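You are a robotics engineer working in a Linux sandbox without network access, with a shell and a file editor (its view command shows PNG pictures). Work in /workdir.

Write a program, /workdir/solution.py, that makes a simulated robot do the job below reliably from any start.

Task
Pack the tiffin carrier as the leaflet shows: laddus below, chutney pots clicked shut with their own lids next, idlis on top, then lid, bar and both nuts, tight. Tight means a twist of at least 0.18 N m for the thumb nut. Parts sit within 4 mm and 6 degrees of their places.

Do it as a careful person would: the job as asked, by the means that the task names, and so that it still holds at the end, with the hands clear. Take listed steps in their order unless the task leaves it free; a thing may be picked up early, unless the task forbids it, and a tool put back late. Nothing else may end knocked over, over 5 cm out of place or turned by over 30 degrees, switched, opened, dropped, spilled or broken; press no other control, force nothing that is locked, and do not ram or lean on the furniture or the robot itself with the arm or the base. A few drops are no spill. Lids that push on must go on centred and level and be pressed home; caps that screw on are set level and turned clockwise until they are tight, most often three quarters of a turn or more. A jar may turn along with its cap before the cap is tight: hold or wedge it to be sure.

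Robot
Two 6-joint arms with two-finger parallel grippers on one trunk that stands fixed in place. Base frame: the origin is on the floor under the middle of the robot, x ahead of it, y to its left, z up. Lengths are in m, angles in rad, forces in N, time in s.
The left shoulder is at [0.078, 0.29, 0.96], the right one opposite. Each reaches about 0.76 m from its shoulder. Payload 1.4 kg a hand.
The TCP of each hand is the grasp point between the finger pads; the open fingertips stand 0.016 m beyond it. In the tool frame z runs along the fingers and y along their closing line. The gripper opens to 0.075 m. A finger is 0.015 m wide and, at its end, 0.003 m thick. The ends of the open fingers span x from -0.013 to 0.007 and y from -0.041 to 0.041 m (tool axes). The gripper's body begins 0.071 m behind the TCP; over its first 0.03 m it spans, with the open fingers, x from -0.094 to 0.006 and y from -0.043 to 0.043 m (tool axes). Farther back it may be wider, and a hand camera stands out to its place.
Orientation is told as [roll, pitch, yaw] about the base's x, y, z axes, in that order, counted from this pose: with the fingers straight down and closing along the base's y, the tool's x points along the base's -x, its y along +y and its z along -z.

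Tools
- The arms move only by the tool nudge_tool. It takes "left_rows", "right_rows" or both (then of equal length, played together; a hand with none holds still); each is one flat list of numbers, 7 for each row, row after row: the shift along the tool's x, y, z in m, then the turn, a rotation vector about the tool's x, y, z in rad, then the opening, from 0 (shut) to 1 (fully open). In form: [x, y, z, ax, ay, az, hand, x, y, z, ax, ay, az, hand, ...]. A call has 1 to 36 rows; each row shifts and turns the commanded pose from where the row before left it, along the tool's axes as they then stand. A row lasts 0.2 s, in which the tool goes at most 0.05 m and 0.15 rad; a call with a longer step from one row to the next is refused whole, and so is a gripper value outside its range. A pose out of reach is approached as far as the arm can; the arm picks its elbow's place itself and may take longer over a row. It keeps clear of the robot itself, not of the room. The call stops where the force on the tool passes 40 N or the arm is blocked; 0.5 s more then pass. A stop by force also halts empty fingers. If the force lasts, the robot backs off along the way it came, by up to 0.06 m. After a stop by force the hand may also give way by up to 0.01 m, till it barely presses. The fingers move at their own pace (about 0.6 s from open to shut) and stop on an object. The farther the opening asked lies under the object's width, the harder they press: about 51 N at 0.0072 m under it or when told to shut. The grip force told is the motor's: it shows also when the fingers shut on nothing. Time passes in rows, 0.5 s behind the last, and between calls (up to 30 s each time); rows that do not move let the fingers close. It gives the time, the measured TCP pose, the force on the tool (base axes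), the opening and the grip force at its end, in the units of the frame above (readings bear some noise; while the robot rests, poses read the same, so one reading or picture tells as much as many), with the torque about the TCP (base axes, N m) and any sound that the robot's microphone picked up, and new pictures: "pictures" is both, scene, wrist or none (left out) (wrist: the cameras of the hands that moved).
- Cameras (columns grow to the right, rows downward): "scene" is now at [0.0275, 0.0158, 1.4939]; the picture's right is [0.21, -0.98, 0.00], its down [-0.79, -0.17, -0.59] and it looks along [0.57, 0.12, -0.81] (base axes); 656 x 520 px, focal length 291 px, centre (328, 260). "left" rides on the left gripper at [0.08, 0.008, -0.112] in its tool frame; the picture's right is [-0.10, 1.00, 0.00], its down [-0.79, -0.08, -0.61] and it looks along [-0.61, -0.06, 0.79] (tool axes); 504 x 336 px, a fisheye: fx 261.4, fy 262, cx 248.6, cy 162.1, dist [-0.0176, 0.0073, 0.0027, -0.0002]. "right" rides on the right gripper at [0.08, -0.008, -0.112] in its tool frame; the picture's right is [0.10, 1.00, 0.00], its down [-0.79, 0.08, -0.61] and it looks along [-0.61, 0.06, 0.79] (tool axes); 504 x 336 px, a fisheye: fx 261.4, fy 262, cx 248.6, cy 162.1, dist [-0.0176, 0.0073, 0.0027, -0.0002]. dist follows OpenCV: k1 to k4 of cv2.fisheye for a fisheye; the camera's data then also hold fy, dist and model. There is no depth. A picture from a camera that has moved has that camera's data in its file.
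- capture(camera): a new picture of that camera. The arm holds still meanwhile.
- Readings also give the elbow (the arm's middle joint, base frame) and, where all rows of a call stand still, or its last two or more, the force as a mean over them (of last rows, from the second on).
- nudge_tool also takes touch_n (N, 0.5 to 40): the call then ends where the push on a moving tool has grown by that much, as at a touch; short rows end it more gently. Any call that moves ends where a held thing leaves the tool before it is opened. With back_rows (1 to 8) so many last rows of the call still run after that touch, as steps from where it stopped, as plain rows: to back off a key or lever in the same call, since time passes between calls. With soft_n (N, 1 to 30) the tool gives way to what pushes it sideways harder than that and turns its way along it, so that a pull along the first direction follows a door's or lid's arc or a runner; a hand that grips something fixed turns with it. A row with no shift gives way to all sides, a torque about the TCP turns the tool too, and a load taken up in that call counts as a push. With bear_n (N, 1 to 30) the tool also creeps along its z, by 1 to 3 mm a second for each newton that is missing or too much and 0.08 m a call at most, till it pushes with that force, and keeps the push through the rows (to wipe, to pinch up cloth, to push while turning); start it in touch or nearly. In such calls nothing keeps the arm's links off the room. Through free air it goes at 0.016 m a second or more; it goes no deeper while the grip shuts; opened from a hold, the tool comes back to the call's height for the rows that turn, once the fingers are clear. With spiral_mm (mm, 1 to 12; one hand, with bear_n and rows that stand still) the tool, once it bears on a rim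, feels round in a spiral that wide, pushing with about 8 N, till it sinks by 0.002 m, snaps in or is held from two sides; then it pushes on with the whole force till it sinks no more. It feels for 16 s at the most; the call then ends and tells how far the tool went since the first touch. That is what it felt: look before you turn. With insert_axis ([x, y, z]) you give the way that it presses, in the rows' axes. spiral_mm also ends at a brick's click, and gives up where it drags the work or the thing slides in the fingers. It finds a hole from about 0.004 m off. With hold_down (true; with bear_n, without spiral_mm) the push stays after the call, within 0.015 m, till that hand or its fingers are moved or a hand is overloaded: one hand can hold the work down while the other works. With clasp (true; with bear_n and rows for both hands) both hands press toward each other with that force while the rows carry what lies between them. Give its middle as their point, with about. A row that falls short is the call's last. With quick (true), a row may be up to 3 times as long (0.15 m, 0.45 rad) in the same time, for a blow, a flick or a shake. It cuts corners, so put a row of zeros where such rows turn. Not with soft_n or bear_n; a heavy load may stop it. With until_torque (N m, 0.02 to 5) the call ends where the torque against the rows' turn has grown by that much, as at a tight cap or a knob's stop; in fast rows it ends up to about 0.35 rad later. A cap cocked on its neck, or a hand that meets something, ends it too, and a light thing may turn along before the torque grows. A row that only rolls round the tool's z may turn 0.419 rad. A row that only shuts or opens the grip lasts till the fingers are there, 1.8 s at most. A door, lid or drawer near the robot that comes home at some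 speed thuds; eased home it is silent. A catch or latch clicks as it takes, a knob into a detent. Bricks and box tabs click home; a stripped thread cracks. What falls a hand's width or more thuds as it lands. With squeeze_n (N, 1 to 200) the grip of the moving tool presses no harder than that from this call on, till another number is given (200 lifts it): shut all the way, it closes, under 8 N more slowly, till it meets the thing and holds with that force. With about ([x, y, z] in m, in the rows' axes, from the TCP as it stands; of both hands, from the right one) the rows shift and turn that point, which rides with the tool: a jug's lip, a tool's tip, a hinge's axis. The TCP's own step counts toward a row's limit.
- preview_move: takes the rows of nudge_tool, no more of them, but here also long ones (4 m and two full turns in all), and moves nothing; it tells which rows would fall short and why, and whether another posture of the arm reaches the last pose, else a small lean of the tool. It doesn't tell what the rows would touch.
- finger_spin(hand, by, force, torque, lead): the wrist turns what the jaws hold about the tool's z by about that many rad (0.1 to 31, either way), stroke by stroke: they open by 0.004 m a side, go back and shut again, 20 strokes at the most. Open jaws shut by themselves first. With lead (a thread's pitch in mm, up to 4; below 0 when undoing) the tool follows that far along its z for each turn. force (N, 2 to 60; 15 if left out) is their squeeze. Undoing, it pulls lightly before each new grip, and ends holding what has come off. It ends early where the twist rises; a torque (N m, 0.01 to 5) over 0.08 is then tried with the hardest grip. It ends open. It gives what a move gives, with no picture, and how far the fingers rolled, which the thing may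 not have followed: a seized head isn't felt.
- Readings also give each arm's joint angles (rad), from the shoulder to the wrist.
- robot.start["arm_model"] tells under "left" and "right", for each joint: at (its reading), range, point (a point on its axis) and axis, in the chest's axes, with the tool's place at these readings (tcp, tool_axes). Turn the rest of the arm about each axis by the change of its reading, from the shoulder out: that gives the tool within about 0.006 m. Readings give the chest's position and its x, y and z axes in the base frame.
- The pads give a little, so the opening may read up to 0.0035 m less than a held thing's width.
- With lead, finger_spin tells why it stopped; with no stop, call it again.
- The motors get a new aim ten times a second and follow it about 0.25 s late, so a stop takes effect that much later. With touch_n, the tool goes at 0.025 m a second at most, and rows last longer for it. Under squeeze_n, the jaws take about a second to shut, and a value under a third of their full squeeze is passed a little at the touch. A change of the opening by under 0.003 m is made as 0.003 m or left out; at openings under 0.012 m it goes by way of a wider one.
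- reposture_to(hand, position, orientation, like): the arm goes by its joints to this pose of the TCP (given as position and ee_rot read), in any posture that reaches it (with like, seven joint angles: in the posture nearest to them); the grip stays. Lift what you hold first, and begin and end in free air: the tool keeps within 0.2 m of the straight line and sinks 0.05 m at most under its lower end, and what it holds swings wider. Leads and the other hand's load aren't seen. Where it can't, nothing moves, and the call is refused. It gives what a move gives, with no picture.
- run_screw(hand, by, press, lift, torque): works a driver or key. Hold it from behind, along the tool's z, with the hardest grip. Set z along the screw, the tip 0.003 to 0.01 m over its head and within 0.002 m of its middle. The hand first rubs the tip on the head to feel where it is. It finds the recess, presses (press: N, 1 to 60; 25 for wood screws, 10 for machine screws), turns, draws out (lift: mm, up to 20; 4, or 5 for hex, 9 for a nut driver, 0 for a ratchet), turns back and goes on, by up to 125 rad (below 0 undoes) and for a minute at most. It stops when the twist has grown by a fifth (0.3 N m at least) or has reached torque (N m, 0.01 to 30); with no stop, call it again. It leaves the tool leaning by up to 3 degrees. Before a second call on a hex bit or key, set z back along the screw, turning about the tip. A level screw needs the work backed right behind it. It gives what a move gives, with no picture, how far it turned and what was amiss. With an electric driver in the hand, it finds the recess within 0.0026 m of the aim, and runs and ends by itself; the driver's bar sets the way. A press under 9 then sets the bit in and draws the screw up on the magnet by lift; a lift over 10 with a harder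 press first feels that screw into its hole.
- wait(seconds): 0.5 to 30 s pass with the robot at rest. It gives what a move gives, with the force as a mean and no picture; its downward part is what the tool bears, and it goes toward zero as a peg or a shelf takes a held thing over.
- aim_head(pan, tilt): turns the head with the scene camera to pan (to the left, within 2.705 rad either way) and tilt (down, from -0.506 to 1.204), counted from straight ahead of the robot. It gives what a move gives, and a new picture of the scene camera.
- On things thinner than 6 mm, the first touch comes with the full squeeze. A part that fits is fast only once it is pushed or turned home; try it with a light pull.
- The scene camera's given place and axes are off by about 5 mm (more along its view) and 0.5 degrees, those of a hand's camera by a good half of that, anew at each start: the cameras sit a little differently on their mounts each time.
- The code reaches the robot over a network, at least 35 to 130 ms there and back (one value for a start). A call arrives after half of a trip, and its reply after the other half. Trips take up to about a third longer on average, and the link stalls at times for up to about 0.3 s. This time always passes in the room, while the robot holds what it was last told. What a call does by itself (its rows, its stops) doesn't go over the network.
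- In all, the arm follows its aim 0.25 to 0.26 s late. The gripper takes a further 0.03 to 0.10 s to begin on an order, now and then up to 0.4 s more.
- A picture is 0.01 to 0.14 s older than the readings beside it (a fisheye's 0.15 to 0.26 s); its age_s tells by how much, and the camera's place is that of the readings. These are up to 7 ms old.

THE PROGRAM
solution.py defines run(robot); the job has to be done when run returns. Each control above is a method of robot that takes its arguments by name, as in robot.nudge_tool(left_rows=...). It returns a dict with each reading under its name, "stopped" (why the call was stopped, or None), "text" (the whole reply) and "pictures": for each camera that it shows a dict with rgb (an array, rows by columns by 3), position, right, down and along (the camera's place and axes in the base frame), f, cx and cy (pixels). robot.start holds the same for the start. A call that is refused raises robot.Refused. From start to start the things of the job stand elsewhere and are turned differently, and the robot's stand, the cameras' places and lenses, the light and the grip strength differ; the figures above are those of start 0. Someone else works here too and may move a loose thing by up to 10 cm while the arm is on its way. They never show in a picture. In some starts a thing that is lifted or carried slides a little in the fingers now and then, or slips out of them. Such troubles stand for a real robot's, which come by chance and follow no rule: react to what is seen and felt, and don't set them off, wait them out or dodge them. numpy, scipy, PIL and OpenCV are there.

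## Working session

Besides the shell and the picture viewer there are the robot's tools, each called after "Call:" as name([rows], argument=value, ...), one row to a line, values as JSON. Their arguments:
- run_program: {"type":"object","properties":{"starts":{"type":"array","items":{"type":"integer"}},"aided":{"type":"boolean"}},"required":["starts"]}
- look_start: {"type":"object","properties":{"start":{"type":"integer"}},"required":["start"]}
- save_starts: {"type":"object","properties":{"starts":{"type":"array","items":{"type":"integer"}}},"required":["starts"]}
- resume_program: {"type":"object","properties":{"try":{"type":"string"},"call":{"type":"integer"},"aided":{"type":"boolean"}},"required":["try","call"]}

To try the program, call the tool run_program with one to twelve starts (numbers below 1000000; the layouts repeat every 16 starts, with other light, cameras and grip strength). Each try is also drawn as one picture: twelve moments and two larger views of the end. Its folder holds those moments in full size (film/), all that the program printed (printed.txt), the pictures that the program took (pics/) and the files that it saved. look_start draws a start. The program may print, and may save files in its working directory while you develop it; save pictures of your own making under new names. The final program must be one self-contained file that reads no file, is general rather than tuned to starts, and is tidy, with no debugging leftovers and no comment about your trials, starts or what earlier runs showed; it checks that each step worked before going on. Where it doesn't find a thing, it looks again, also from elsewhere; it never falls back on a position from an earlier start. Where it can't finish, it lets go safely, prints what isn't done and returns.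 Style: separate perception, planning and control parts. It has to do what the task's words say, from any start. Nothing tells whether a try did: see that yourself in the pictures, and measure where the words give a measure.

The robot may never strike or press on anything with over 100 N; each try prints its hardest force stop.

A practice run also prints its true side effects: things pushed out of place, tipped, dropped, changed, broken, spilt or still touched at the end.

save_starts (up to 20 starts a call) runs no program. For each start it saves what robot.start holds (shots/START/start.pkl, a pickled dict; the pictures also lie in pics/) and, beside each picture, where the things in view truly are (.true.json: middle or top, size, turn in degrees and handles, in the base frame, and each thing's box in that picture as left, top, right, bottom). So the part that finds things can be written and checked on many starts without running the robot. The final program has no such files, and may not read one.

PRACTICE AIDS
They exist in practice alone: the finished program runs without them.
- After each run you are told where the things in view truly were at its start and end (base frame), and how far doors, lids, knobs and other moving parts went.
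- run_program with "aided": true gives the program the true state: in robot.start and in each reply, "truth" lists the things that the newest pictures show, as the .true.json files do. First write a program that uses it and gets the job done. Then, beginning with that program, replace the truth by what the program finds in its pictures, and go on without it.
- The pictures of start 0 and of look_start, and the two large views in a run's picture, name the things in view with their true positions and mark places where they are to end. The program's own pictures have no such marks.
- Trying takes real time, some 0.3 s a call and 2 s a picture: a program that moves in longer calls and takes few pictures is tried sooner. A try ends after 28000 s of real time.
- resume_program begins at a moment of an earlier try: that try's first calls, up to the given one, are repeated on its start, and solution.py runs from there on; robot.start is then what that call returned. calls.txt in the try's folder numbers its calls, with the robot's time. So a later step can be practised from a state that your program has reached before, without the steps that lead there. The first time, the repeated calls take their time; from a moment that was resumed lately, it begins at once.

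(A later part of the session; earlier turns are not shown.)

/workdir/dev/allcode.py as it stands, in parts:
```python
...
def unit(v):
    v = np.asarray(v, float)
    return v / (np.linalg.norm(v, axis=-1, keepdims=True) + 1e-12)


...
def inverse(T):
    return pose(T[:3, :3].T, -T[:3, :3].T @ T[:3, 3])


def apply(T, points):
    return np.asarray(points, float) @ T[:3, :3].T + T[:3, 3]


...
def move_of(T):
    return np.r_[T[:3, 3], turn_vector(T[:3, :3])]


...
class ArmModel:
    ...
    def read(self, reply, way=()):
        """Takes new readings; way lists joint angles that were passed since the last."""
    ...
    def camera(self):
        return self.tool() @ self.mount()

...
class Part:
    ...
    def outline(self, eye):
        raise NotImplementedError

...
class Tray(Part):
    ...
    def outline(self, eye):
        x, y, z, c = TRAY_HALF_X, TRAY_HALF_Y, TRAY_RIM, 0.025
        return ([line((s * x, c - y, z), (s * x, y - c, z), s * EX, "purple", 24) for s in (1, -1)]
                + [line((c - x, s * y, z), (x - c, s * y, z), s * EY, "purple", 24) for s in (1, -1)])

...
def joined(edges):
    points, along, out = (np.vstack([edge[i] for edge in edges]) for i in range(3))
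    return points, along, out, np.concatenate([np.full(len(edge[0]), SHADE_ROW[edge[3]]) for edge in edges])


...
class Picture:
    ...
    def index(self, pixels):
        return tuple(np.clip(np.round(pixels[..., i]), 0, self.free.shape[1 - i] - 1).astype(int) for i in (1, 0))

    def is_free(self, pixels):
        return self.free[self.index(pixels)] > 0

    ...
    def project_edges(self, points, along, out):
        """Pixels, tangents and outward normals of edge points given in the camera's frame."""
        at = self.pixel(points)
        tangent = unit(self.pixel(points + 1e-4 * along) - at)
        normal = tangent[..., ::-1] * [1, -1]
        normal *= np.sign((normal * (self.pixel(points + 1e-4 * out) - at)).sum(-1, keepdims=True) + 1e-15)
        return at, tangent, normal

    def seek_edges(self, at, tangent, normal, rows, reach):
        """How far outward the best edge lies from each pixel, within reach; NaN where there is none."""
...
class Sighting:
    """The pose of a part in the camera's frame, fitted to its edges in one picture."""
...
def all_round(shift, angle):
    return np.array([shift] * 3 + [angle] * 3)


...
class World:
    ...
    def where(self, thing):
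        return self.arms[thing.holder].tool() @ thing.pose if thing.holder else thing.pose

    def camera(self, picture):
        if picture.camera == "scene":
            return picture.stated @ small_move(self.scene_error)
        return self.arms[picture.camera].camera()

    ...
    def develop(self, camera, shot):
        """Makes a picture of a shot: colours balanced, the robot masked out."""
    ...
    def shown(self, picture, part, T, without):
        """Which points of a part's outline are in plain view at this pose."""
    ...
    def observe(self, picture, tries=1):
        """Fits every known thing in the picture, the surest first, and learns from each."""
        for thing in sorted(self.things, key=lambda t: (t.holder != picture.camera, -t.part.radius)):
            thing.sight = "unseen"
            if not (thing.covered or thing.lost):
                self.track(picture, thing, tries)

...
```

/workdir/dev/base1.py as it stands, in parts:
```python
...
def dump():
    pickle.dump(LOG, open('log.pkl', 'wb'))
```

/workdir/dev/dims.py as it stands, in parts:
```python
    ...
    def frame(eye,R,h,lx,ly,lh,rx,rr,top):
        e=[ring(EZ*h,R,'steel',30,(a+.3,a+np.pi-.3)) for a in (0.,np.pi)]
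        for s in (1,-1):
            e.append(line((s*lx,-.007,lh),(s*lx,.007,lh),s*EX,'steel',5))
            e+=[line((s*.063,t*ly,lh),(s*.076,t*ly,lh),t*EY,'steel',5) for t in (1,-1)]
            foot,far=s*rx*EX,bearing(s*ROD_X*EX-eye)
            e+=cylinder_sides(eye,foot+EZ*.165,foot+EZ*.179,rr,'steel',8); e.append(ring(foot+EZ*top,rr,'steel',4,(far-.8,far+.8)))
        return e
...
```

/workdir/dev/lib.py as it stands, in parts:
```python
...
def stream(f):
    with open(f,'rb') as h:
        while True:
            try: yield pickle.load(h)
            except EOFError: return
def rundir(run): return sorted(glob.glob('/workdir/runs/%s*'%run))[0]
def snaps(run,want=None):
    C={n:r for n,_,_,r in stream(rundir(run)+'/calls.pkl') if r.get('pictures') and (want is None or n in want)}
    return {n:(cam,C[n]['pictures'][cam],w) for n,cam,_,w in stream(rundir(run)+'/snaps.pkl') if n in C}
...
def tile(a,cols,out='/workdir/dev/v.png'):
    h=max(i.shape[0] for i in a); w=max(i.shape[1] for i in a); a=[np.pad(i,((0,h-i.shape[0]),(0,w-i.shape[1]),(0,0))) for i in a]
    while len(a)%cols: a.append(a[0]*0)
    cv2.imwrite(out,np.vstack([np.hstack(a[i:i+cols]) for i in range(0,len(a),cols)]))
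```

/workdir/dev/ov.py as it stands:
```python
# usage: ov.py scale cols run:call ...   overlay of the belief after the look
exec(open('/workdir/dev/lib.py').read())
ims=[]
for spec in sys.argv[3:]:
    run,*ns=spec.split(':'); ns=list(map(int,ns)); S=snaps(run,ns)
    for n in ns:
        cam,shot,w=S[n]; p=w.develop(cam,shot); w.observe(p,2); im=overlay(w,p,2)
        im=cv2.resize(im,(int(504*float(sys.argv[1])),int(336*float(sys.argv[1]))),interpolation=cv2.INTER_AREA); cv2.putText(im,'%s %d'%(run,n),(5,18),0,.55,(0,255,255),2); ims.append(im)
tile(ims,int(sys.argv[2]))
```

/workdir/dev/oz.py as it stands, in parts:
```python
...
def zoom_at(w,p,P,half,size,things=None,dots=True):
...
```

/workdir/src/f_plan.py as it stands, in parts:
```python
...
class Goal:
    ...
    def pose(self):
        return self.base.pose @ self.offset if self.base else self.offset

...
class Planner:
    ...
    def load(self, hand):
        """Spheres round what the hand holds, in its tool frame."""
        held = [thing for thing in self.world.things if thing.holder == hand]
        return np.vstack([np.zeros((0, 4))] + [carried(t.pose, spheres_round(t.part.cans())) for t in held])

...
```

View /workdir/dev/v.png

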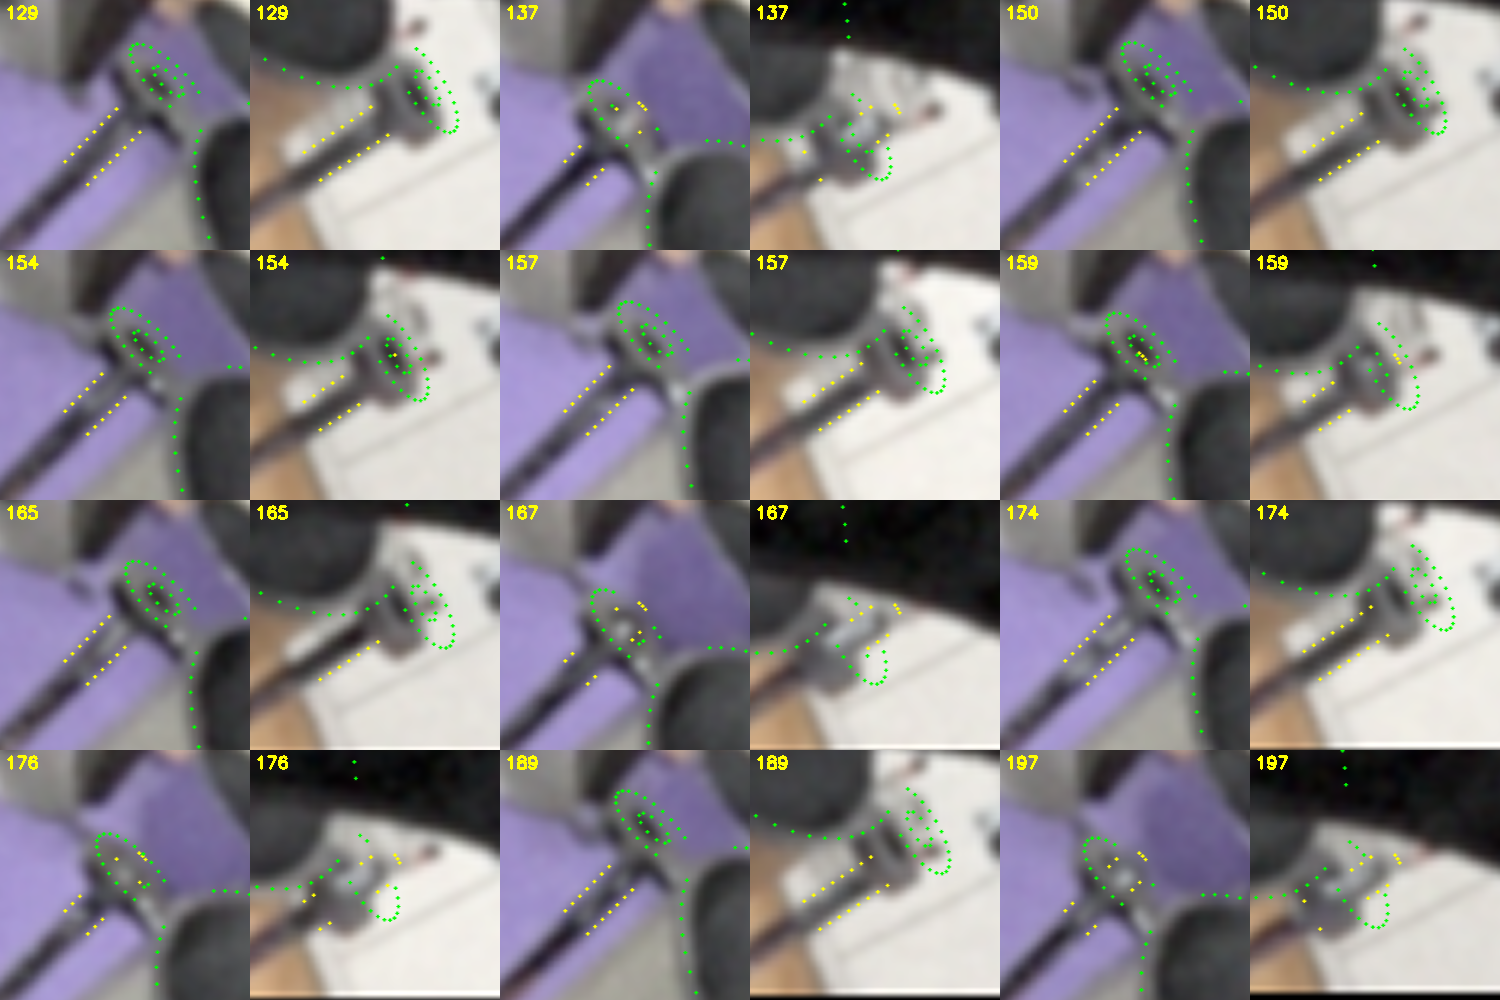

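```bash
cd /workdir; python3 dev/ov.py 1.5 2 015_start0:123:124:137 013_start0:86; sed -n '/\] frame/,/CHECKPOINT frame/p' runs/013_start0/log.txt | cut -c1-100
```

```text
[72] frame [403.2 110.2 740. ] 142.15112870177728
[73]   move l 15 [376. 112. 954.] err [0.6 0.3 0.9] 0.3deg dq [-1. -1. -2.  0.  3.  4.] bend 1.36 F 
[74] look l cam 0.4mm 0.05deg tra:98 fra:66(0.8,0.6) lad:88 lad:88 idl:100 idl:100 redC:54 gre:100 b
[75]   move l 24 [375. 181. 963.] err [ 3.3 -1.4  4.8] 1.0deg dq [  1.  -3. -10.  -5.  -2.   1.] ben
[76] look l cam 1.2mm 0.16deg tra:100 fra:59(0.9,0.2) lad:88 lad:91 idl:93 idl:100 redC:77 gre:100 b
[78]   move l 34 [431. 115. 913.] err [-0.6  0.2  0.9] 0.2deg dq [ 0.  1. -5.  7.  1.  1.] bend 0.72
[79] look l cam 1.1mm 0.11deg tra:99 tra:100 fra:53 lad:100 lad:100 idl:100 idl:100 idl:97 redC:60 g
[80]   move l 23 [139. 479. 989.] err [-1.  -1.3 -1.2] 0.3deg dq [ -1. -10.  13.  -6.  -1.  -4.] ben
[81]   move r 21 [364.  84. 944.] err [ 0.5  0.8 -2.6] 0.2deg dq [-1.  5.  2. -6. -3. -1.] bend 0.97
[82] look r cam 0.5mm 0.18deg tra:100 fra!31 div:62
[83]   move r 22 [371.  61. 927.] err [-1.  -2.5 -1.9] 0.6deg dq [-1. -1.  6.  4.  3.  3.] bend 1.47
[84] look r cam 0.2mm 0.19deg tra:100 fra:64(2.5,0.2) div:100 div:65
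[86]   move r 44 [383.  70. 927.] err [-1.7 -0.8 -3.7] 0.6deg dq [ 1.  4.  4.  2. -1.  2.] bend 1.44
[87] look r cam 1.1mm 0.25deg tra:100 fra:84(1.7,0.0) lad:74 lad:92 idl:97 red!0 gre:100 bar:76 lad:
[88]   move r 21 [ 210. -302. 1003.] err [ 0.5 -1.4  2.5] 0.4deg dq [ -6.  -2. -10.   6.   1.  -9.] 
[88] CHECKPOINT frameTraceback (most recent call last):
  File "/workdir/dev/ov.py", line 7, in <module>
    cam,shot,w=S[n]; p=w.develop(cam,shot); w.observe(p,2); im=overlay(w,p,2)
               ~^^^
KeyError: 86
```

View /workdir/dev/v.png

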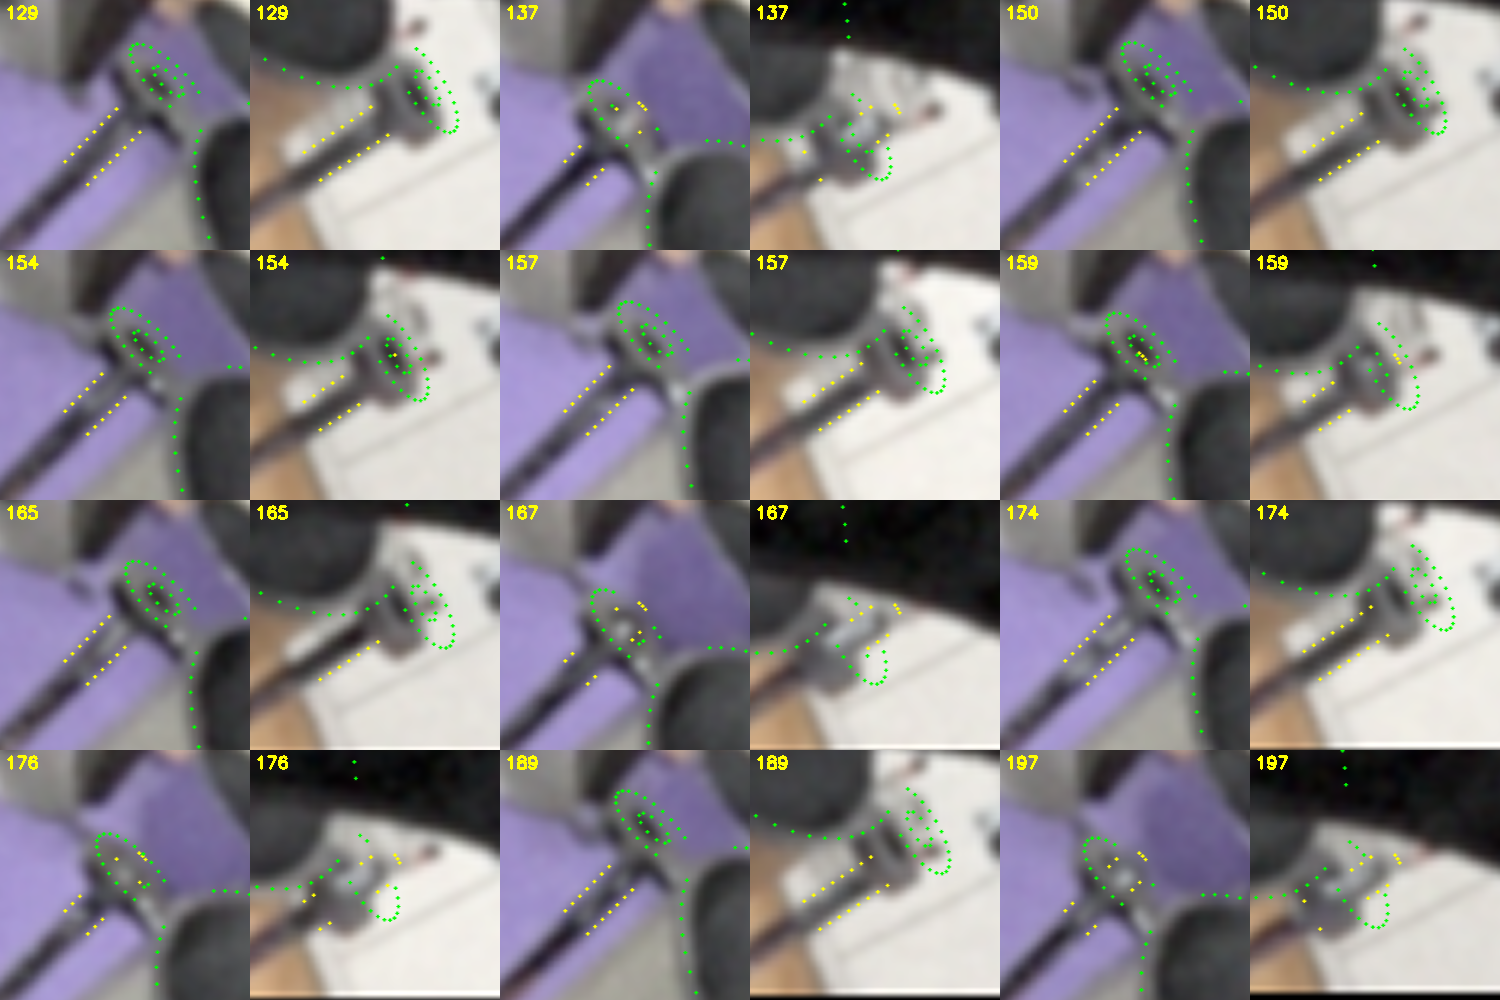

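```bash
cd /workdir; python3 dev/ov.py 1.45 2 015_start0:123 013_start0:79:82:87 && echo ok
```

```text
ok
```

View /workdir/dev/v.png

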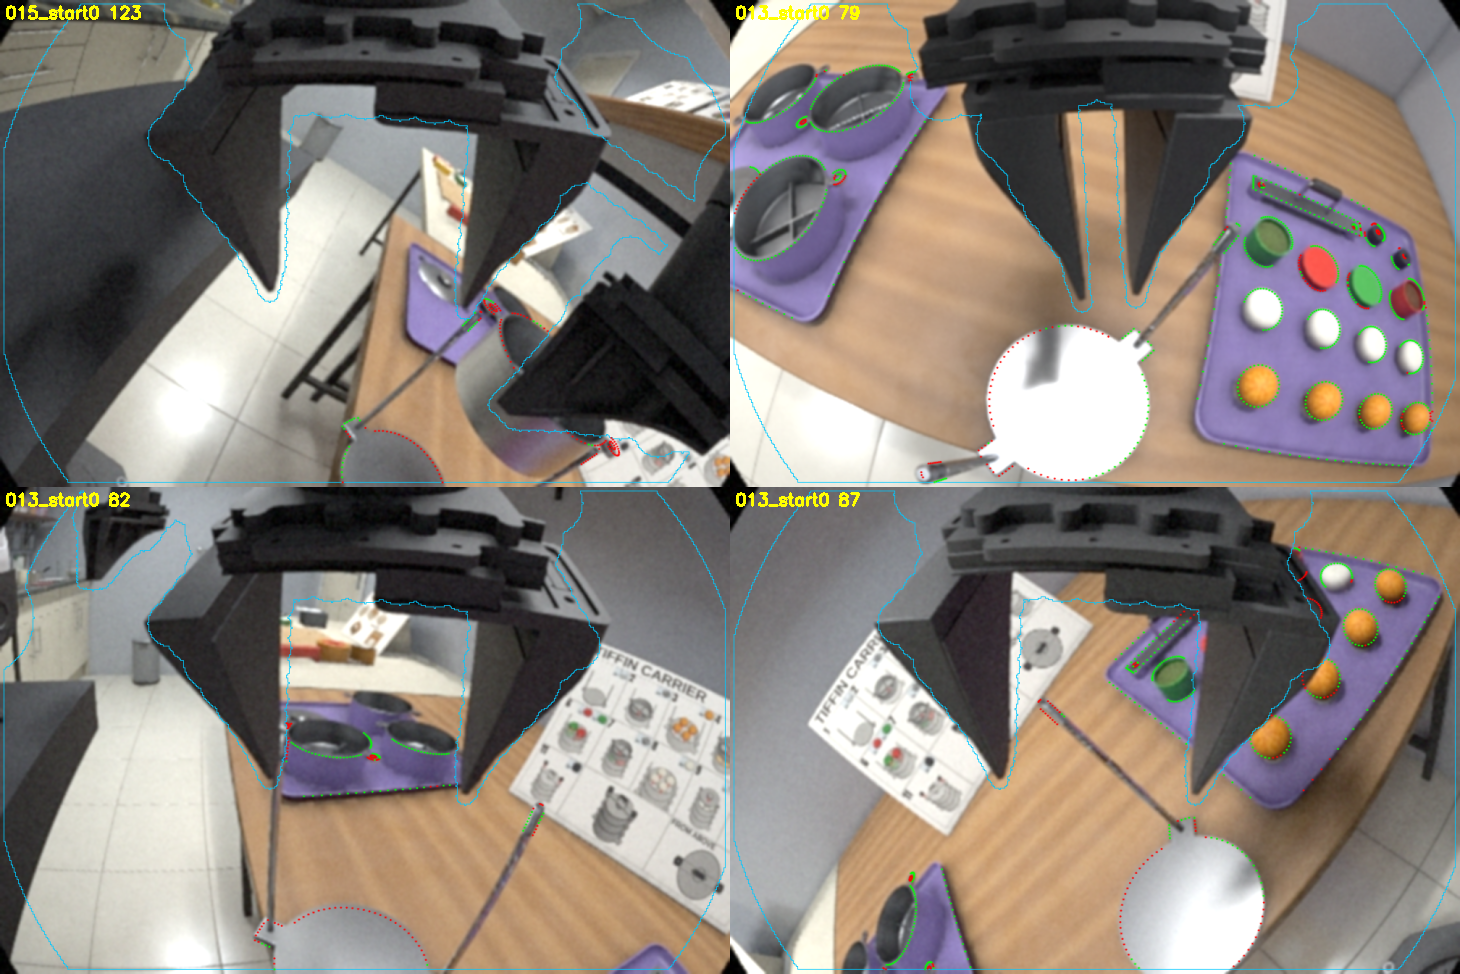

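```bash
cd /workdir; cat > dev/q.py <<'E'
exec(open('/workdir/dev/lib.py').read())
first=True
for n,name,kw,r in stream(rundir('015')+'/calls.pkl'):
    if r.get('truth'):
        tr=r['truth']; tr=tr['things'] if isinstance(tr,dict) else tr
        if first: print(tr[0]); first=False
        print(n,[(t['name'][:7],t['centre'],t['yaw'],t['size']) for t in tr if t['name']=='tiffin frame' or t['centre'][2]>.85])
E
python3 dev/q.py | cut -c1-400
```

```text
{'name': 'tiffin frame', 'centre': [0.403, 0.112, 0.831], 'size': [0.158, 0.12, 0.181], 'yaw': -38.0, 'tilt': 0, 'foot_top_z': [0.74, 0.921]}
121 [('tiffin ', [0.403, 0.112, 0.831], -38.0, [0.158, 0.12, 0.181]), ('divided', [0.405, 0.109, 0.911], -38.0, [0.155, 0.117, 0.048])]
122 [('tiffin ', [0.403, 0.112, 0.831], -38.0, [0.158, 0.12, 0.181]), ('divided', [0.405, 0.109, 0.911], -38.0, [0.155, 0.117, 0.048])]
123 [('tiffin ', [0.403, 0.112, 0.831], -38.0, [0.158, 0.12, 0.181]), ('divided', [0.405, 0.109, 0.911], -38.0, [0.155, 0.117, 0.048])]
124 [('tiffin ', [0.403, 0.112, 0.831], -38.0, [0.158, 0.12, 0.181]), ('divided', [0.405, 0.109, 0.911], -38.0, [0.155, 0.117, 0.048])]
125 [('tiffin ', [0.403, 0.112, 0.831], -38.0, [0.158, 0.12, 0.181]), ('divided', [0.403, 0.113, 0.907], -38.0, [0.155, 0.117, 0.048])]
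126 [('tiffin ', [0.403, 0.112, 0.831], -38.0, [0.158, 0.12, 0.181]), ('divided', [0.403, 0.113, 0.904], -38.0, [0.155, 0.117, 0.048])]
127 [('tiffin ', [0.403, 0.112, 0.831], -38.0, [0.158, 0.12, 0.181]), ('divided', [0.402, 0.113, 0.904], -38.0, [0.155, 0.117, 0.048])]
128 [('tiffin ', [0.403, 0.112, 0.831], -38.0, [0.158, 0.12, 0.181]), ('divided', [0.402, 0.113, 0.908], -38.0, [0.155, 0.117, 0.048])]
129 [('tiffin ', [0.403, 0.112, 0.831], -38.0, [0.158, 0.12, 0.181]), ('divided', [0.402, 0.113, 0.908], -38.0, [0.155, 0.117, 0.048])]
130 [('tiffin ', [0.403, 0.112, 0.831], -38.0, [0.158, 0.12, 0.181]), ('divided', [0.401, 0.112, 0.905], -37.0, [0.155, 0.117, 0.048])]
131 [('tiffin ', [0.403, 0.112, 0.831], -38.0, [0.158, 0.12, 0.181]), ('divided', [0.401, 0.112, 0.906], -37.0, [0.155, 0.117, 0.048])]
132 [('tiffin ', [0.403, 0.112, 0.831], -38.0, [0.158, 0.12, 0.181]), ('divided', [0.401, 0.112, 0.906], -37.0, [0.155, 0.117, 0.048])]
133 [('tiffin ', [0.403, 0.112, 0.831], -38.0, [0.158, 0.12, 0.181]), ('divided', [0.401, 0.111, 0.908], -37.0, [0.155, 0.117, 0.048])]
134 [('tiffin ', [0.403, 0.112, 0.831], -38.0, [0.158, 0.12, 0.181]), ('divided', [0.401, 0.112, 0.907], -37.0, [0.155, 0.117, 0.048])]
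135 [('tiffin ', [0.403, 0.112, 0.831], -38.0, [0.158, 0.12, 0.181]), ('divided', [0.401, 0.112, 0.907], -37.0, [0.155, 0.117, 0.048])]
136 [('tiffin ', [0.403, 0.112, 0.831], -38.0, [0.158, 0.12, 0.181]), ('divided', [0.401, 0.113, 0.897], -37.0, [0.155, 0.117, 0.048])]
137 [('tiffin ', [0.403, 0.112, 0.831], -38.0, [0.158, 0.12, 0.181]), ('divided', [0.401, 0.113, 0.897], -37.0, [0.155, 0.117, 0.048])]
138 [('tiffin ', [0.403, 0.112, 0.831], -38.0, [0.158, 0.12, 0.181]), ('divided', [0.402, 0.112, 0.906], -37.0, [0.155, 0.117, 0.048])]
139 [('tiffin ', [0.403, 0.112, 0.831], -38.0, [0.158, 0.12, 0.181]), ('divided', [0.402, 0.111, 0.908], -36.0, [0.155, 0.117, 0.048])]
140 [('tiffin ', [0.403, 0.112, 0.831], -38.0, [0.158, 0.12, 0.181]), ('divided', [0.402, 0.112, 0.908], -36.0, [0.155, 0.117, 0.048])]
141 [('tiffin ', [0.403, 0.112, 0.831], -38.0, [0.158, 0.12, 0.181]), ('divided', [0.401, 0.111, 0.907], -36.0, [0.155, 0.117, 0.048])]
142 [('tiffin ', [0.403, 0.112, 0.831], -38.0, [0.158, 0.12, 0.181]), ('divided', [0.402, 0.111, 0.907], -36.0, [0.155, 0.117, 0.048])]
143 [('tiffin ', [0.403, 0.112, 0.831], -38.0, [0.158, 0.12, 0.181]), ('divided', [0.401, 0.112, 0.904], -36.0, [0.155, 0.117, 0.048])]
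144 [('tiffin ', [0.403, 0.112, 0.831], -38.0, [0.158, 0.12, 0.181]), ('divided', [0.401, 0.113, 0.908], -36.0, [0.155, 0.117, 0.048])]
145 [('tiffin ', [0.403, 0.112, 0.831], -38.0, [0.158, 0.12, 0.181]), ('divided', [0.401, 0.112, 0.905], -36.0, [0.155, 0.117, 0.048])]
146 [('tiffin ', [0.403, 0.112, 0.831], -38.0, [0.158, 0.12, 0.181]), ('divided', [0.401, 0.112, 0.905], -36.0, [0.155, 0.117, 0.048])]
147 [('tiffin ', [0.403, 0.112, 0.831], -38.0, [0.158, 0.12, 0.181]), ('divided', [0.401, 0.112, 0.908], -36.0, [0.155, 0.117, 0.048])]
148 [('tiffin ', [0.403, 0.112, 0.831], -38.0, [0.158, 0.12, 0.181]), ('divided', [0.4, 0.112, 0.908], -36.0, [0.155, 0.117, 0.048])]
149 [('tiffin ', [0.403, 0.112, 0.831], -38.0, [0.158, 0.12, 0.181]), ('divided', [0.401, 0.112, 0.907], -37.0, [0.155, 0.117, 0.048])]
150 [('tiffin ', [0.403, 0.112, 0.831], -38.0, [0.158, 0.12, 0.181]), ('divided', [0.401, 0.112, 0.907], -37.0, [0.155, 0.117, 0.048])]
151 [('tiffin ', [0.403, 0.112, 0.831], -38.0, [0.158, 0.12, 0.181]), ('divided', [0.4, 0.112, 0.907], -36.0, [0.155, 0.117, 0.048])]
152 [('tiffin ', [0.403, 0.112, 0.831], -38.0, [0.158, 0.12, 0.181]), ('divided', [0.4, 0.112, 0.907], -36.0, [0.155, 0.117, 0.048])]
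153 [('tiffin ', [0.403, 0.112, 0.831], -38.0, [0.158, 0.12, 0.181]), ('divided', [0.401, 0.112, 0.905], -36.0, [0.155, 0.117, 0.048])]
154 [('tiffin ', [0.403, 0.112, 0.831], -38.0, [0.158, 0.12, 0.181]), ('divided', [0.401, 0.112, 0.905], -36.0, [0.155, 0.117, 0.048])]
155 [('tiffin ', [0.403, 0.112, 0.831], -38.0, [0.158, 0.12, 0.181]), ('divided', [0.402, 0.111, 0.913], -36.0, [0.155, 0.117, 0.048])]
156 [('tiffin ', [0.403, 0.112, 0.831], -38.0, [0.158, 0.12, 0.181]), ('divided', [0.401, 0.112, 0.906], -36.0, [0.155, 0.117, 0.048])]
157 [('tiffin ', [0.403, 0.112, 0.831], -38.0, [0.158, 0.12, 0.181]), ('divided', [0.401, 0.112, 0.906], -36.0, [0.155, 0.117, 0.048])]
158 [('tiffin ', [0.403, 0.112, 0.831], -38.0, [0.158, 0.12, 0.181]), ('divided', [0.401, 0.113, 0.903], -36.0, [0.155, 0.117, 0.048])]
159 [('tiffin ', [0.403, 0.112, 0.831], -38.0, [0.158, 0.12, 0.181]), ('divided', [0.401, 0.113, 0.903], -36.0, [0.155, 0.117, 0.048])]
160 [('tiffin ', [0.403, 0.112, 0.831], -38.0, [0.158, 0.12, 0.181]), ('divided', [0.402, 0.111, 0.913], -36.0, [0.155, 0.117, 0.048])]
161 [('tiffin ', [0.403, 0.112, 0.831], -38.0, [0.158, 0.12, 0.181]), ('divided', [0.401, 0.112, 0.906], -36.0, [0.155, 0.117, 0.048])]
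162 [('tiffin ', [0.403, 0.112, 0.831], -38.0, [0.158, 0.12, 0.181]), ('divided', [0.402, 0.111, 0.909], -36.0, [0.155, 0.117, 0.048])]
163 [('tiffin ', [0.403, 0.112, 0.831], -38.0, [0.158, 0.12, 0.181]), ('divided', [0.403, 0.111, 0.909], -36.0, [0.155, 0.117, 0.048])]
164 [('tiffin ', [0.403, 0.112, 0.831], -38.0, [0.158, 0.12, 0.181]), ('divided', [0.402, 0.112, 0.906], -36.0, [0.155, 0.117, 0.048])]
165 [('tiffin ', [0.403, 0.112, 0.831], -38.0, [0.158, 0.12, 0.181]), ('divided', [0.402, 0.112, 0.906], -36.0, [0.155, 0.117, 0.048])]
166 [('tiffin ', [0.403, 0.112, 0.831], -37.0, [0.158, 0.12, 0.181]), ('divided', [0.402, 0.113, 0.895], -36.0, [0.155, 0.117, 0.048])]
167 [('tiffin ', [0.403, 0.112, 0.831], -37.0, [0.158, 0.12, 0.181]), ('divided', [0.402, 0.113, 0.895], -36.0, [0.155, 0.117, 0.048])]
168 [('tiffin ', [0.403, 0.112, 0.831], -37.0, [0.158, 0.12, 0.181]), ('divided', [0.403, 0.112, 0.906], -36.0, [0.155, 0.117, 0.048])]
169 [('tiffin ', [0.403, 0.112, 0.831], -37.0, [0.158, 0.12, 0.181]), ('divided', [0.403, 0.112, 0.907], -36.0, [0.155, 0.117, 0.048])]
170 [('tiffin ', [0.403, 0.112, 0.831], -37.0, [0.158, 0.12, 0.181]), ('divided', [0.402, 0.113, 0.907], -36.0, [0.155, 0.117, 0.048])]
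171 [('tiffin ', [0.403, 0.112, 0.831], -37.0, [0.158, 0.12, 0.181]), ('divided', [0.402, 0.114, 0.907], -36.0, [0.155, 0.117, 0.048])]
172 [('tiffin ', [0.403, 0.112, 0.831], -37.0, [0.158, 0.12, 0.181]), ('divided', [0.402, 0.114, 0.907], -36.0, [0.155, 0.117, 0.048])]
173 [('tiffin ', [0.403, 0.112, 0.831], -37.0, [0.158, 0.12, 0.181]), ('divided', [0.402, 0.113, 0.907], -36.0, [0.155, 0.117, 0.048])]
174 [('tiffin ', [0.403, 0.112, 0.831], -37.0, [0.158, 0.12, 0.181]), ('divided', [0.402, 0.113, 0.907], -36.0, [0.155, 0.117, 0.048])]
175 [('tiffin ', [0.403, 0.112, 0.831], -37.0, [0.158, 0.12, 0.181]), ('divided', [0.402, 0.113, 0.897], -36.0, [0.155, 0.117, 0.048])]
176 [('tiffin ', [0.403, 0.112, 0.831], -37.0, [0.158, 0.12, 0.181]), ('divided', [0.402, 0.113, 0.897], -36.0, [0.155, 0.117, 0.048])]
177 [('tiffin ', [0.403, 0.112, 0.831], -37.0, [0.158, 0.12, 0.181]), ('divided', [0.403, 0.111, 0.908], -36.0, [0.155, 0.117, 0.048])]
178 [('tiffin ', [0.403, 0.112, 0.831], -37.0, [0.158, 0.12, 0.181]), ('divided', [0.399, 0.113, 0.907], -35.0, [0.155, 0.117, 0.048])]
179 [('tiffin ', [0.403, 0.112, 0.831], -37.0, [0.158, 0.12, 0.181]), ('divided', [0.399, 0.113, 0.907], -35.0, [0.155, 0.117, 0.048])]
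180 [('tiffin ', [0.403, 0.112, 0.831], -37.0, [0.158, 0.12, 0.181]), ('divided', [0.399, 0.113, 0.907], -36.0, [0.155, 0.117, 0.048])]
181 [('tiffin ', [0.403, 0.112, 0.831], -37.0, [0.158, 0.12, 0.181]), ('divided', [0.399, 0.113, 0.907], -36.0, [0.155, 0.117, 0.048])]
182 [('tiffin ', [0.403, 0.112, 0.831], -37.0, [0.158, 0.12, 0.181]), ('divided', [0.399, 0.113, 0.907], -36.0, [0.155, 0.117, 0.048])]
183 [('tiffin ', [0.403, 0.112, 0.831], -37.0, [0.158, 0.12, 0.181]), ('divided', [0.399, 0.113, 0.907], -36.0, [0.155, 0.117, 0.048])]
184 [('tiffin ', [0.403, 0.112, 0.831], -37.0, [0.158, 0.12, 0.181]), ('divided', [0.399, 0.113, 0.907], -36.0, [0.155, 0.117, 0.048])]
185 [('tiffin ', [0.403, 0.112, 0.831], -37.0, [0.158, 0.12, 0.181]), ('divided', [0.399, 0.112, 0.907], -36.0, [0.155, 0.117, 0.048])]
186 [('tiffin ', [0.403, 0.112, 0.831], -37.0, [0.158, 0.12, 0.181]), ('divided', [0.399, 0.112, 0.907], -36.0, [0.155, 0.117, 0.048])]
187 [('tiffin ', [0.403, 0.112, 0.831], -37.0, [0.158, 0.12, 0.181]), ('divided', [0.399, 0.112, 0.907], -36.0, [0.155, 0.117, 0.048])]
188 [('tiffin ', [0.403, 0.112, 0.831], -37.0, [0.158, 0.12, 0.181]), ('divided', [0.399, 0.112, 0.907], -36.0, [0.155, 0.117, 0.048])]
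189 [('tiffin ', [0.403, 0.112, 0.831], -37.0, [0.158, 0.12, 0.181]), ('divided', [0.399, 0.112, 0.907], -36.0, [0.155, 0.117, 0.048])]
190 [('tiffin ', [0.403, 0.112, 0.831], -37.0, [0.158, 0.12, 0.181]), ('divided', [0.399, 0.112, 0.907], -36.0, [0.155, 0.117, 0.048])]
191 [('tiffin ', [0.403, 0.112, 0.831], -37.0, [0.158, 0.12, 0.181]), ('divided', [0.399, 0.112, 0.907], -36.0, [0.155, 0.117, 0.048])]
192 [('tiffin ', [0.403, 0.112, 0.831], -37.0, [0.158, 0.12, 0.181]), ('divided', [0.399, 0.112, 0.907], -36.0, [0.155, 0.117, 0.048])]
193 [('tiffin ', [0.403, 0.112, 0.831], -37.0, [0.158, 0.12, 0.181]), ('divided', [0.399, 0.112, 0.907], -36.0, [0.155, 0.117, 0.048])]
194 [('tiffin ', [0.403, 0.112, 0.831], -37.0, [0.158, 0.12, 0.181]), ('divided', [0.398, 0.112, 0.907], -36.0, [0.155, 0.117, 0.048])]
195 [('tiffin ', [0.403, 0.112, 0.831], -37.0, [0.158, 0.12, 0.181]), ('divided', [0.399, 0.113, 0.907], -36.0, [0.155, 0.117, 0.048])]
196 [('tiffin ', [0.403, 0.112, 0.831], -37.0, [0.158, 0.12, 0.181]), ('divided', [0.401, 0.113, 0.895], -36.0, [0.155, 0.117, 0.048])]
197 [('tiffin ', [0.403, 0.112, 0.831], -37.0, [0.158, 0.12, 0.181]), ('divided', [0.401, 0.113, 0.895], -36.0, [0.155, 0.117, 0.048])]
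198 [('tiffin ', [0.403, 0.112, 0.831], -37.0, [0.158, 0.12, 0.181]), ('divided', [0.402, 0.112, 0.904], -36.0, [0.155, 0.117, 0.048])]
```

```bash
cd /workdir
cat > dev/q.py <<'E'
exec(open('/workdir/dev/oz.py').read().split("if __name__")[0])
ims=[]
for n,(cam,shot,w) in snaps('013_start0',[74,76,79,82,84,87]).items():
    p=w.develop(cam,shot); f=w.all(Frame)[0]; w.observe(p,2)
    C=inverse(w.camera(p)); sh=w.shown(p,f.part,f.pose,[f]); s=Sighting(p,f.part,C@f.pose,np.diag(all_round(.003,.02)**2),sh)
    print(n,cam,f.share,s.share,s.support,mm(move_of(inverse(C@f.pose)@s.pose)) if 0 else np.round(move_of(inverse(C@f.pose)@s.pose)*1e3,1))
    X,D,O,rows=(a[sh] for a in joined(f.part.outline(inverse(s.pose)[:3,3]))); R=s.pose[:3,:3]
    at,ta,nn=p.project_edges(apply(s.pose,X),D@R.T,O@R.T); off=p.seek_edges(at,ta,nn,rows,3.0); ok=p.is_free(at)&(np.abs(np.hypot(X[:,0],X[:,1])-PLATE_R)<1e-5)
    print('   ',' '.join('%.1f'%o for o in off[ok][::2]))
    f.pose=w.camera(p)@s.pose; ims.append(zoom_at(w,p,f.pose[:3,3],.085,500,[f]))
tile(ims,3)
E
python3 dev/q.py
```

```text
74 left 0.6621621621621622 0.7466666666666667 56 [  1.9   0.    5.1  -1.3 -21.8   1.6]
    0.0 0.0 0.0 0.0 -0.0 -0.1 -0.3 -0.0 -0.0 -0.0 0.0 0.1 0.1 -0.0 -0.0 0.1 -0.2 -0.1 -0.1 -0.3 0.2
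76 left 0.5904761904761905 0.73 73 [  1.9  -2.6   5.9 -13.9 -18.8 -12.1]
    2.0 0.1 nan 0.6 0.7 -0.5 -0.1 0.1 0.2 0.1 0.4 0.2 0.5 0.4 0.4 -0.1 -0.4 0.1 0.1 0.1
79 left 0.528 0.5983606557377049 73 [ 0.8 -0.4  1.7 -1.   4.3 -3.2]
    nan nan nan nan nan 0.4 0.6 0.7 0.7 0.6 0.8 1.0 1.0 0.8 1.1 0.9 0.7 0.7 0.6 0.4 0.2 0.5 0.7 0.9 1.0 1.1 1.3 1.1 0.9 1.5
82 right 0.3055555555555556 0.8484848484848485 56 [ 1.1  0.4  4.9 -8.2 -1.3 14.5]
    -0.0 -0.1 0.0 0.2 -0.0 -0.1 0.1 0.0 0.1 0.2 0.1 -0.0 -0.0 0.1 -0.0 0.0 -0.0
84 right 0.6442307692307693 0.883495145631068 91 [ -0.2   0.3   2.4 -13.4  -7.8  -7. ]
    0.5 nan 0.5 0.1 0.2 -0.2 -0.0 0.2 0.4 0.1 0.1 0.5 0.5 0.6 0.5 0.4 0.2 0.4 0.4 0.5 0.2 0.5 0.7 0.8 0.6 0.6 0.7
87 right 0.8352941176470589 0.9294117647058824 79 [  1.    0.9   2.3 -28.9  32.9  -4.9]
    -0.3 0.2 0.2 -0.2 -0.0 -0.1 -0.4 -0.5 -0.1 0.2 0.3 0.4 0.4 0.4 -0.0 -0.2 0.0 0.0 -0.3 -0.1 0.2 0.0 0.2 0.3 0.1 0.1
```

View /workdir/dev/v.png

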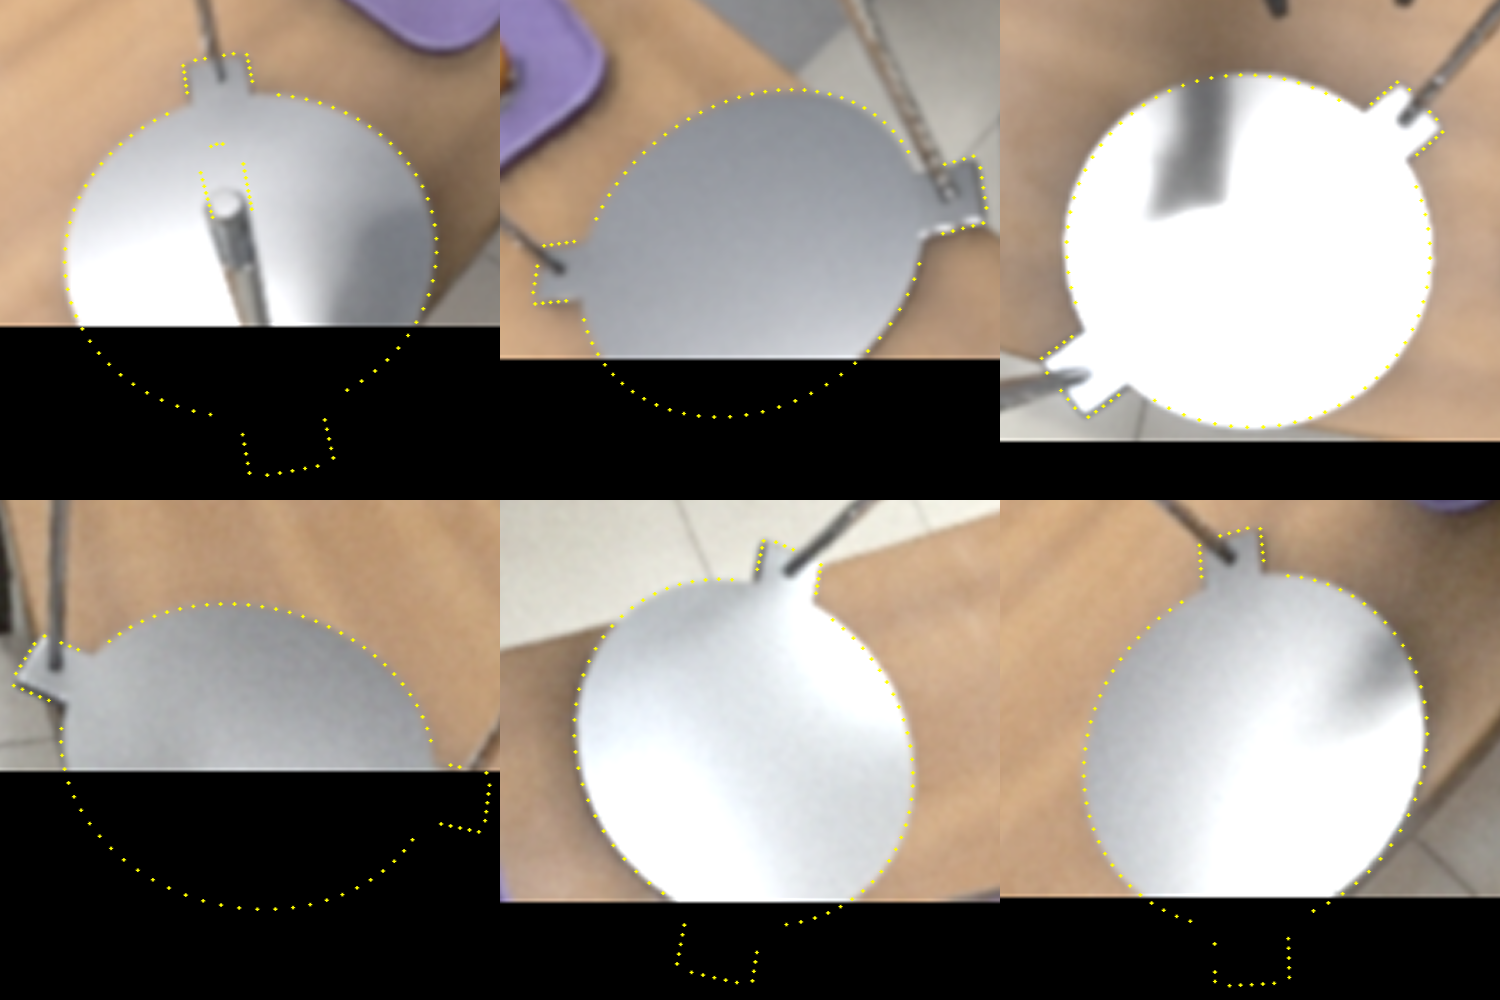

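```bash
cd /workdir; cat > dev/q.py <<'E'
exec(open('/workdir/dev/lib.py').read())
rec=[]
for run in ('013_start0','013_start1','013_start6','013_start11'):
  for n,(cam,shot,w) in snaps(run).items():
    if cam=='scene' or n<16: continue
    p=w.develop(cam,shot); w.observe(p,1); raw=cv2.GaussianBlur(np.asarray(shot['rgb'],np.float32),(0,0),.7).mean(2)
    for t in w.things:
        if t.sight!='seen': continue
        T=w.where(t); sh=w.shown(p,t.part,T,[t]); T=inverse(w.camera(p))@T
        E=t.part.outline(inverse(T)[:3,3]); idx=np.concatenate([np.full(len(e[0]),i) for i,e in enumerate(E)])[sh]
        X,D,O,rows=(a[sh] for a in joined(E)); R=T[:3,:3]
        at,ta,nn=p.project_edges(apply(T,X),D@R.T,O@R.T); off=p.seek_edges(at,ta,nn,rows,2.5); ok=p.is_free(at)&~np.isnan(off)
        e=at+np.nan_to_num(off)[:,None]*nn; li,lo=raw[p.index(e-2.5*nn)],raw[p.index(e+2.5*nn)]
        eye=inverse(T)[:3,3]; facing=(O*unit(eye-X)).sum(1); scale=p.focal[0]/np.linalg.norm(apply(T,X),axis=1)/1e3
        for k in np.flatnonzero(ok): rec.append((type(t.part).__name__.replace('Divided','').replace('PotTin','Tin'),run,cam,idx[k],off[k],li[k],lo[k],facing[k],scale[k]))
pickle.dump(rec,open('/tmp/rec.pkl','wb'))
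E
python3 dev/q.py; cat > dev/q2.py <<'E'
import pickle,numpy as np
rec=pickle.load(open('/tmp/rec.pkl','rb')); K=np.array([r[0] for r in rec]); A=np.array([r[3:] for r in rec],float)
def tab(name,m,x,edges):
    print(name,' '.join('%s:%.2f(%d)'%(a,np.median(A[m&(x>=a)&(x<b),1]),(m&(x>=a)&(x<b)).sum()) for a,b in zip(edges,edges[1:]) if (m&(x>=a)&(x<b)).sum()>30))
for k,m in (('plate',(K=='Frame')&(A[:,0]<2)),('tinrim',(K=='Tin')&(A[:,0]<2)),('lidrim',(K=='Lid')&(A[:,0]<2)),('tray',K=='Tray'),('idli',K=='Idli'),('laddu',K=='Laddu'),('cap',K=='Cap'),('pot',K=='Pot'),('bar',(K=='Bar')&(A[:,0]<4))):
    tab(k+' dL',m,A[:,2]-A[:,3],[-200,-80,-40,-15,15,40,80,200]); tab('    Lin',m,A[:,2],[0,60,100,140,180,220,245,256]); tab('    facing',m,A[:,4],[-1,-.5,-.2,.2,.5,1])
for k in ('Frame','Tin','Lid','Bar','Nut'):
    print(k,' '.join('%d:%.2f(%d)'%(i,np.median(A[(K==k)&(A[:,0]==i),1]),((K==k)&(A[:,0]==i)).sum()) for i in np.unique(A[K==k,0])))
E
python3 dev/q2.py
```

```text
plate dL -80:0.08(335) -40:0.32(908) -15:0.15(1034) 15:0.13(698) 40:0.39(372) 80:0.87(274)
    Lin 0:-0.02(285) 60:0.13(2106) 100:0.39(795) 140:0.71(225) 180:0.95(118) 220:1.08(49) 245:0.95(43)
    facing -1:0.37(1000) -0.5:0.60(713) -0.2:0.38(689) 0.2:0.07(591) 0.5:-0.37(628)
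tinrim dL -200:-0.22(384) -80:-0.11(2384) -40:-0.06(1887) -15:0.04(1438) 15:0.15(421) 40:0.23(211) 80:0.26(207)
    Lin 0:-0.11(4349) 60:0.05(1874) 100:0.09(431) 140:0.28(131) 180:0.30(106) 220:0.16(37)
    facing -1:-0.03(2166) -0.5:-0.23(950) -0.2:-0.11(1249) 0.2:-0.00(988) 0.5:0.04(1579)
lidrim dL -80:0.41(241) -40:0.31(214) -15:0.24(150) 15:0.21(52)
    Lin 0:0.41(232) 60:0.29(348) 100:0.31(76)
    facing -1:0.53(200) -0.5:0.40(187) -0.2:0.01(207) 0.2:0.07(79)
tray dL -80:0.00(645) -40:0.07(1756) -15:0.11(1933) 15:0.47(981) 40:0.38(1053) 80:0.23(122)
    Lin 0:0.04(897) 60:0.17(4619) 100:0.37(968)
    facing -1:0.07(2067) -0.5:-0.03(724) -0.2:0.16(1643) 0.2:0.36(1184) 0.5:0.57(880)
idli dL -40:1.60(43) -15:0.20(190) 15:-0.00(548) 40:-0.07(1562) 80:0.04(2709)
    Lin 0:1.32(39) 60:0.10(325) 100:-0.02(784) 140:-0.04(1512) 180:0.01(1697) 220:0.11(652) 245:0.00(48)
    facing -0.2:0.01(5057)
laddu dL -80:-0.38(98) -40:-0.54(581) -15:-0.52(2769) 15:-0.51(1271) 40:-0.49(424) 80:-0.52(73)
    Lin 0:-0.55(1407) 60:-0.53(2041) 100:-0.47(1476) 140:-0.52(292)
    facing -0.2:-0.51(5216)
cap dL -200:0.02(42) -80:0.05(469) -40:-0.16(486) -15:-0.21(1540) 15:-1.84(229) 40:-0.21(73)
    Lin 0:-0.03(716) 60:-0.22(1486) 100:-0.21(637)
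    facing -1:-0.15(1099) -0.5:-0.20(671) -0.2:-1.00(235) 0.2:-1.74(325) 0.5:-0.02(509)
pot dL -200:0.00(204) -80:-0.20(2042) -40:-0.08(401) -15:0.18(126)
    Lin 0:-0.16(2667) 60:0.07(116)
    facing -1:-0.06(913) -0.5:0.03(533) -0.2:-0.25(166) 0.2:-0.37(444) 0.5:-0.29(728)
bar dL -80:-0.28(523) -40:-0.23(714) -15:-0.42(909) 15:-0.55(333) 40:-0.20(72)
    Lin 0:-0.38(1131) 60:-0.29(1226) 100:-0.21(187)
    facing -1:-0.28(975) -0.5:-0.31(188) -0.2:0.19(100) 0.2:-0.46(447) 0.5:-0.42(843)
Frame 0:0.22(1820) 1:0.28(1801) 2:0.07(262) 3:0.10(271) 4:-0.06(292) 5:-0.02(149) 6:0.12(146) 7:-0.92(49) 8:0.33(245) 9:0.03(270) 10:-0.11(243) 11:0.25(242) 12:-0.24(232) 13:-0.49(62)
Tin 0:-0.02(3698) 1:-0.06(3234) 2:0.01(1494) 3:0.24(577) 4:-0.07(1939) 5:0.34(535)
Lid 0:0.37(395) 1:0.25(307) 2:0.33(84) 3:1.65(6) 4:0.18(373) 5:0.52(90)
Bar 0:-0.47(1021) 1:-0.27(938) 2:-0.18(359) 3:-0.23(235) 4:0.15(437) 5:0.13(296) 6:-0.25(24) 7:-0.19(8)
Nut 0:-0.11(593) 1:-0.24(155) 2:-0.33(282)
```

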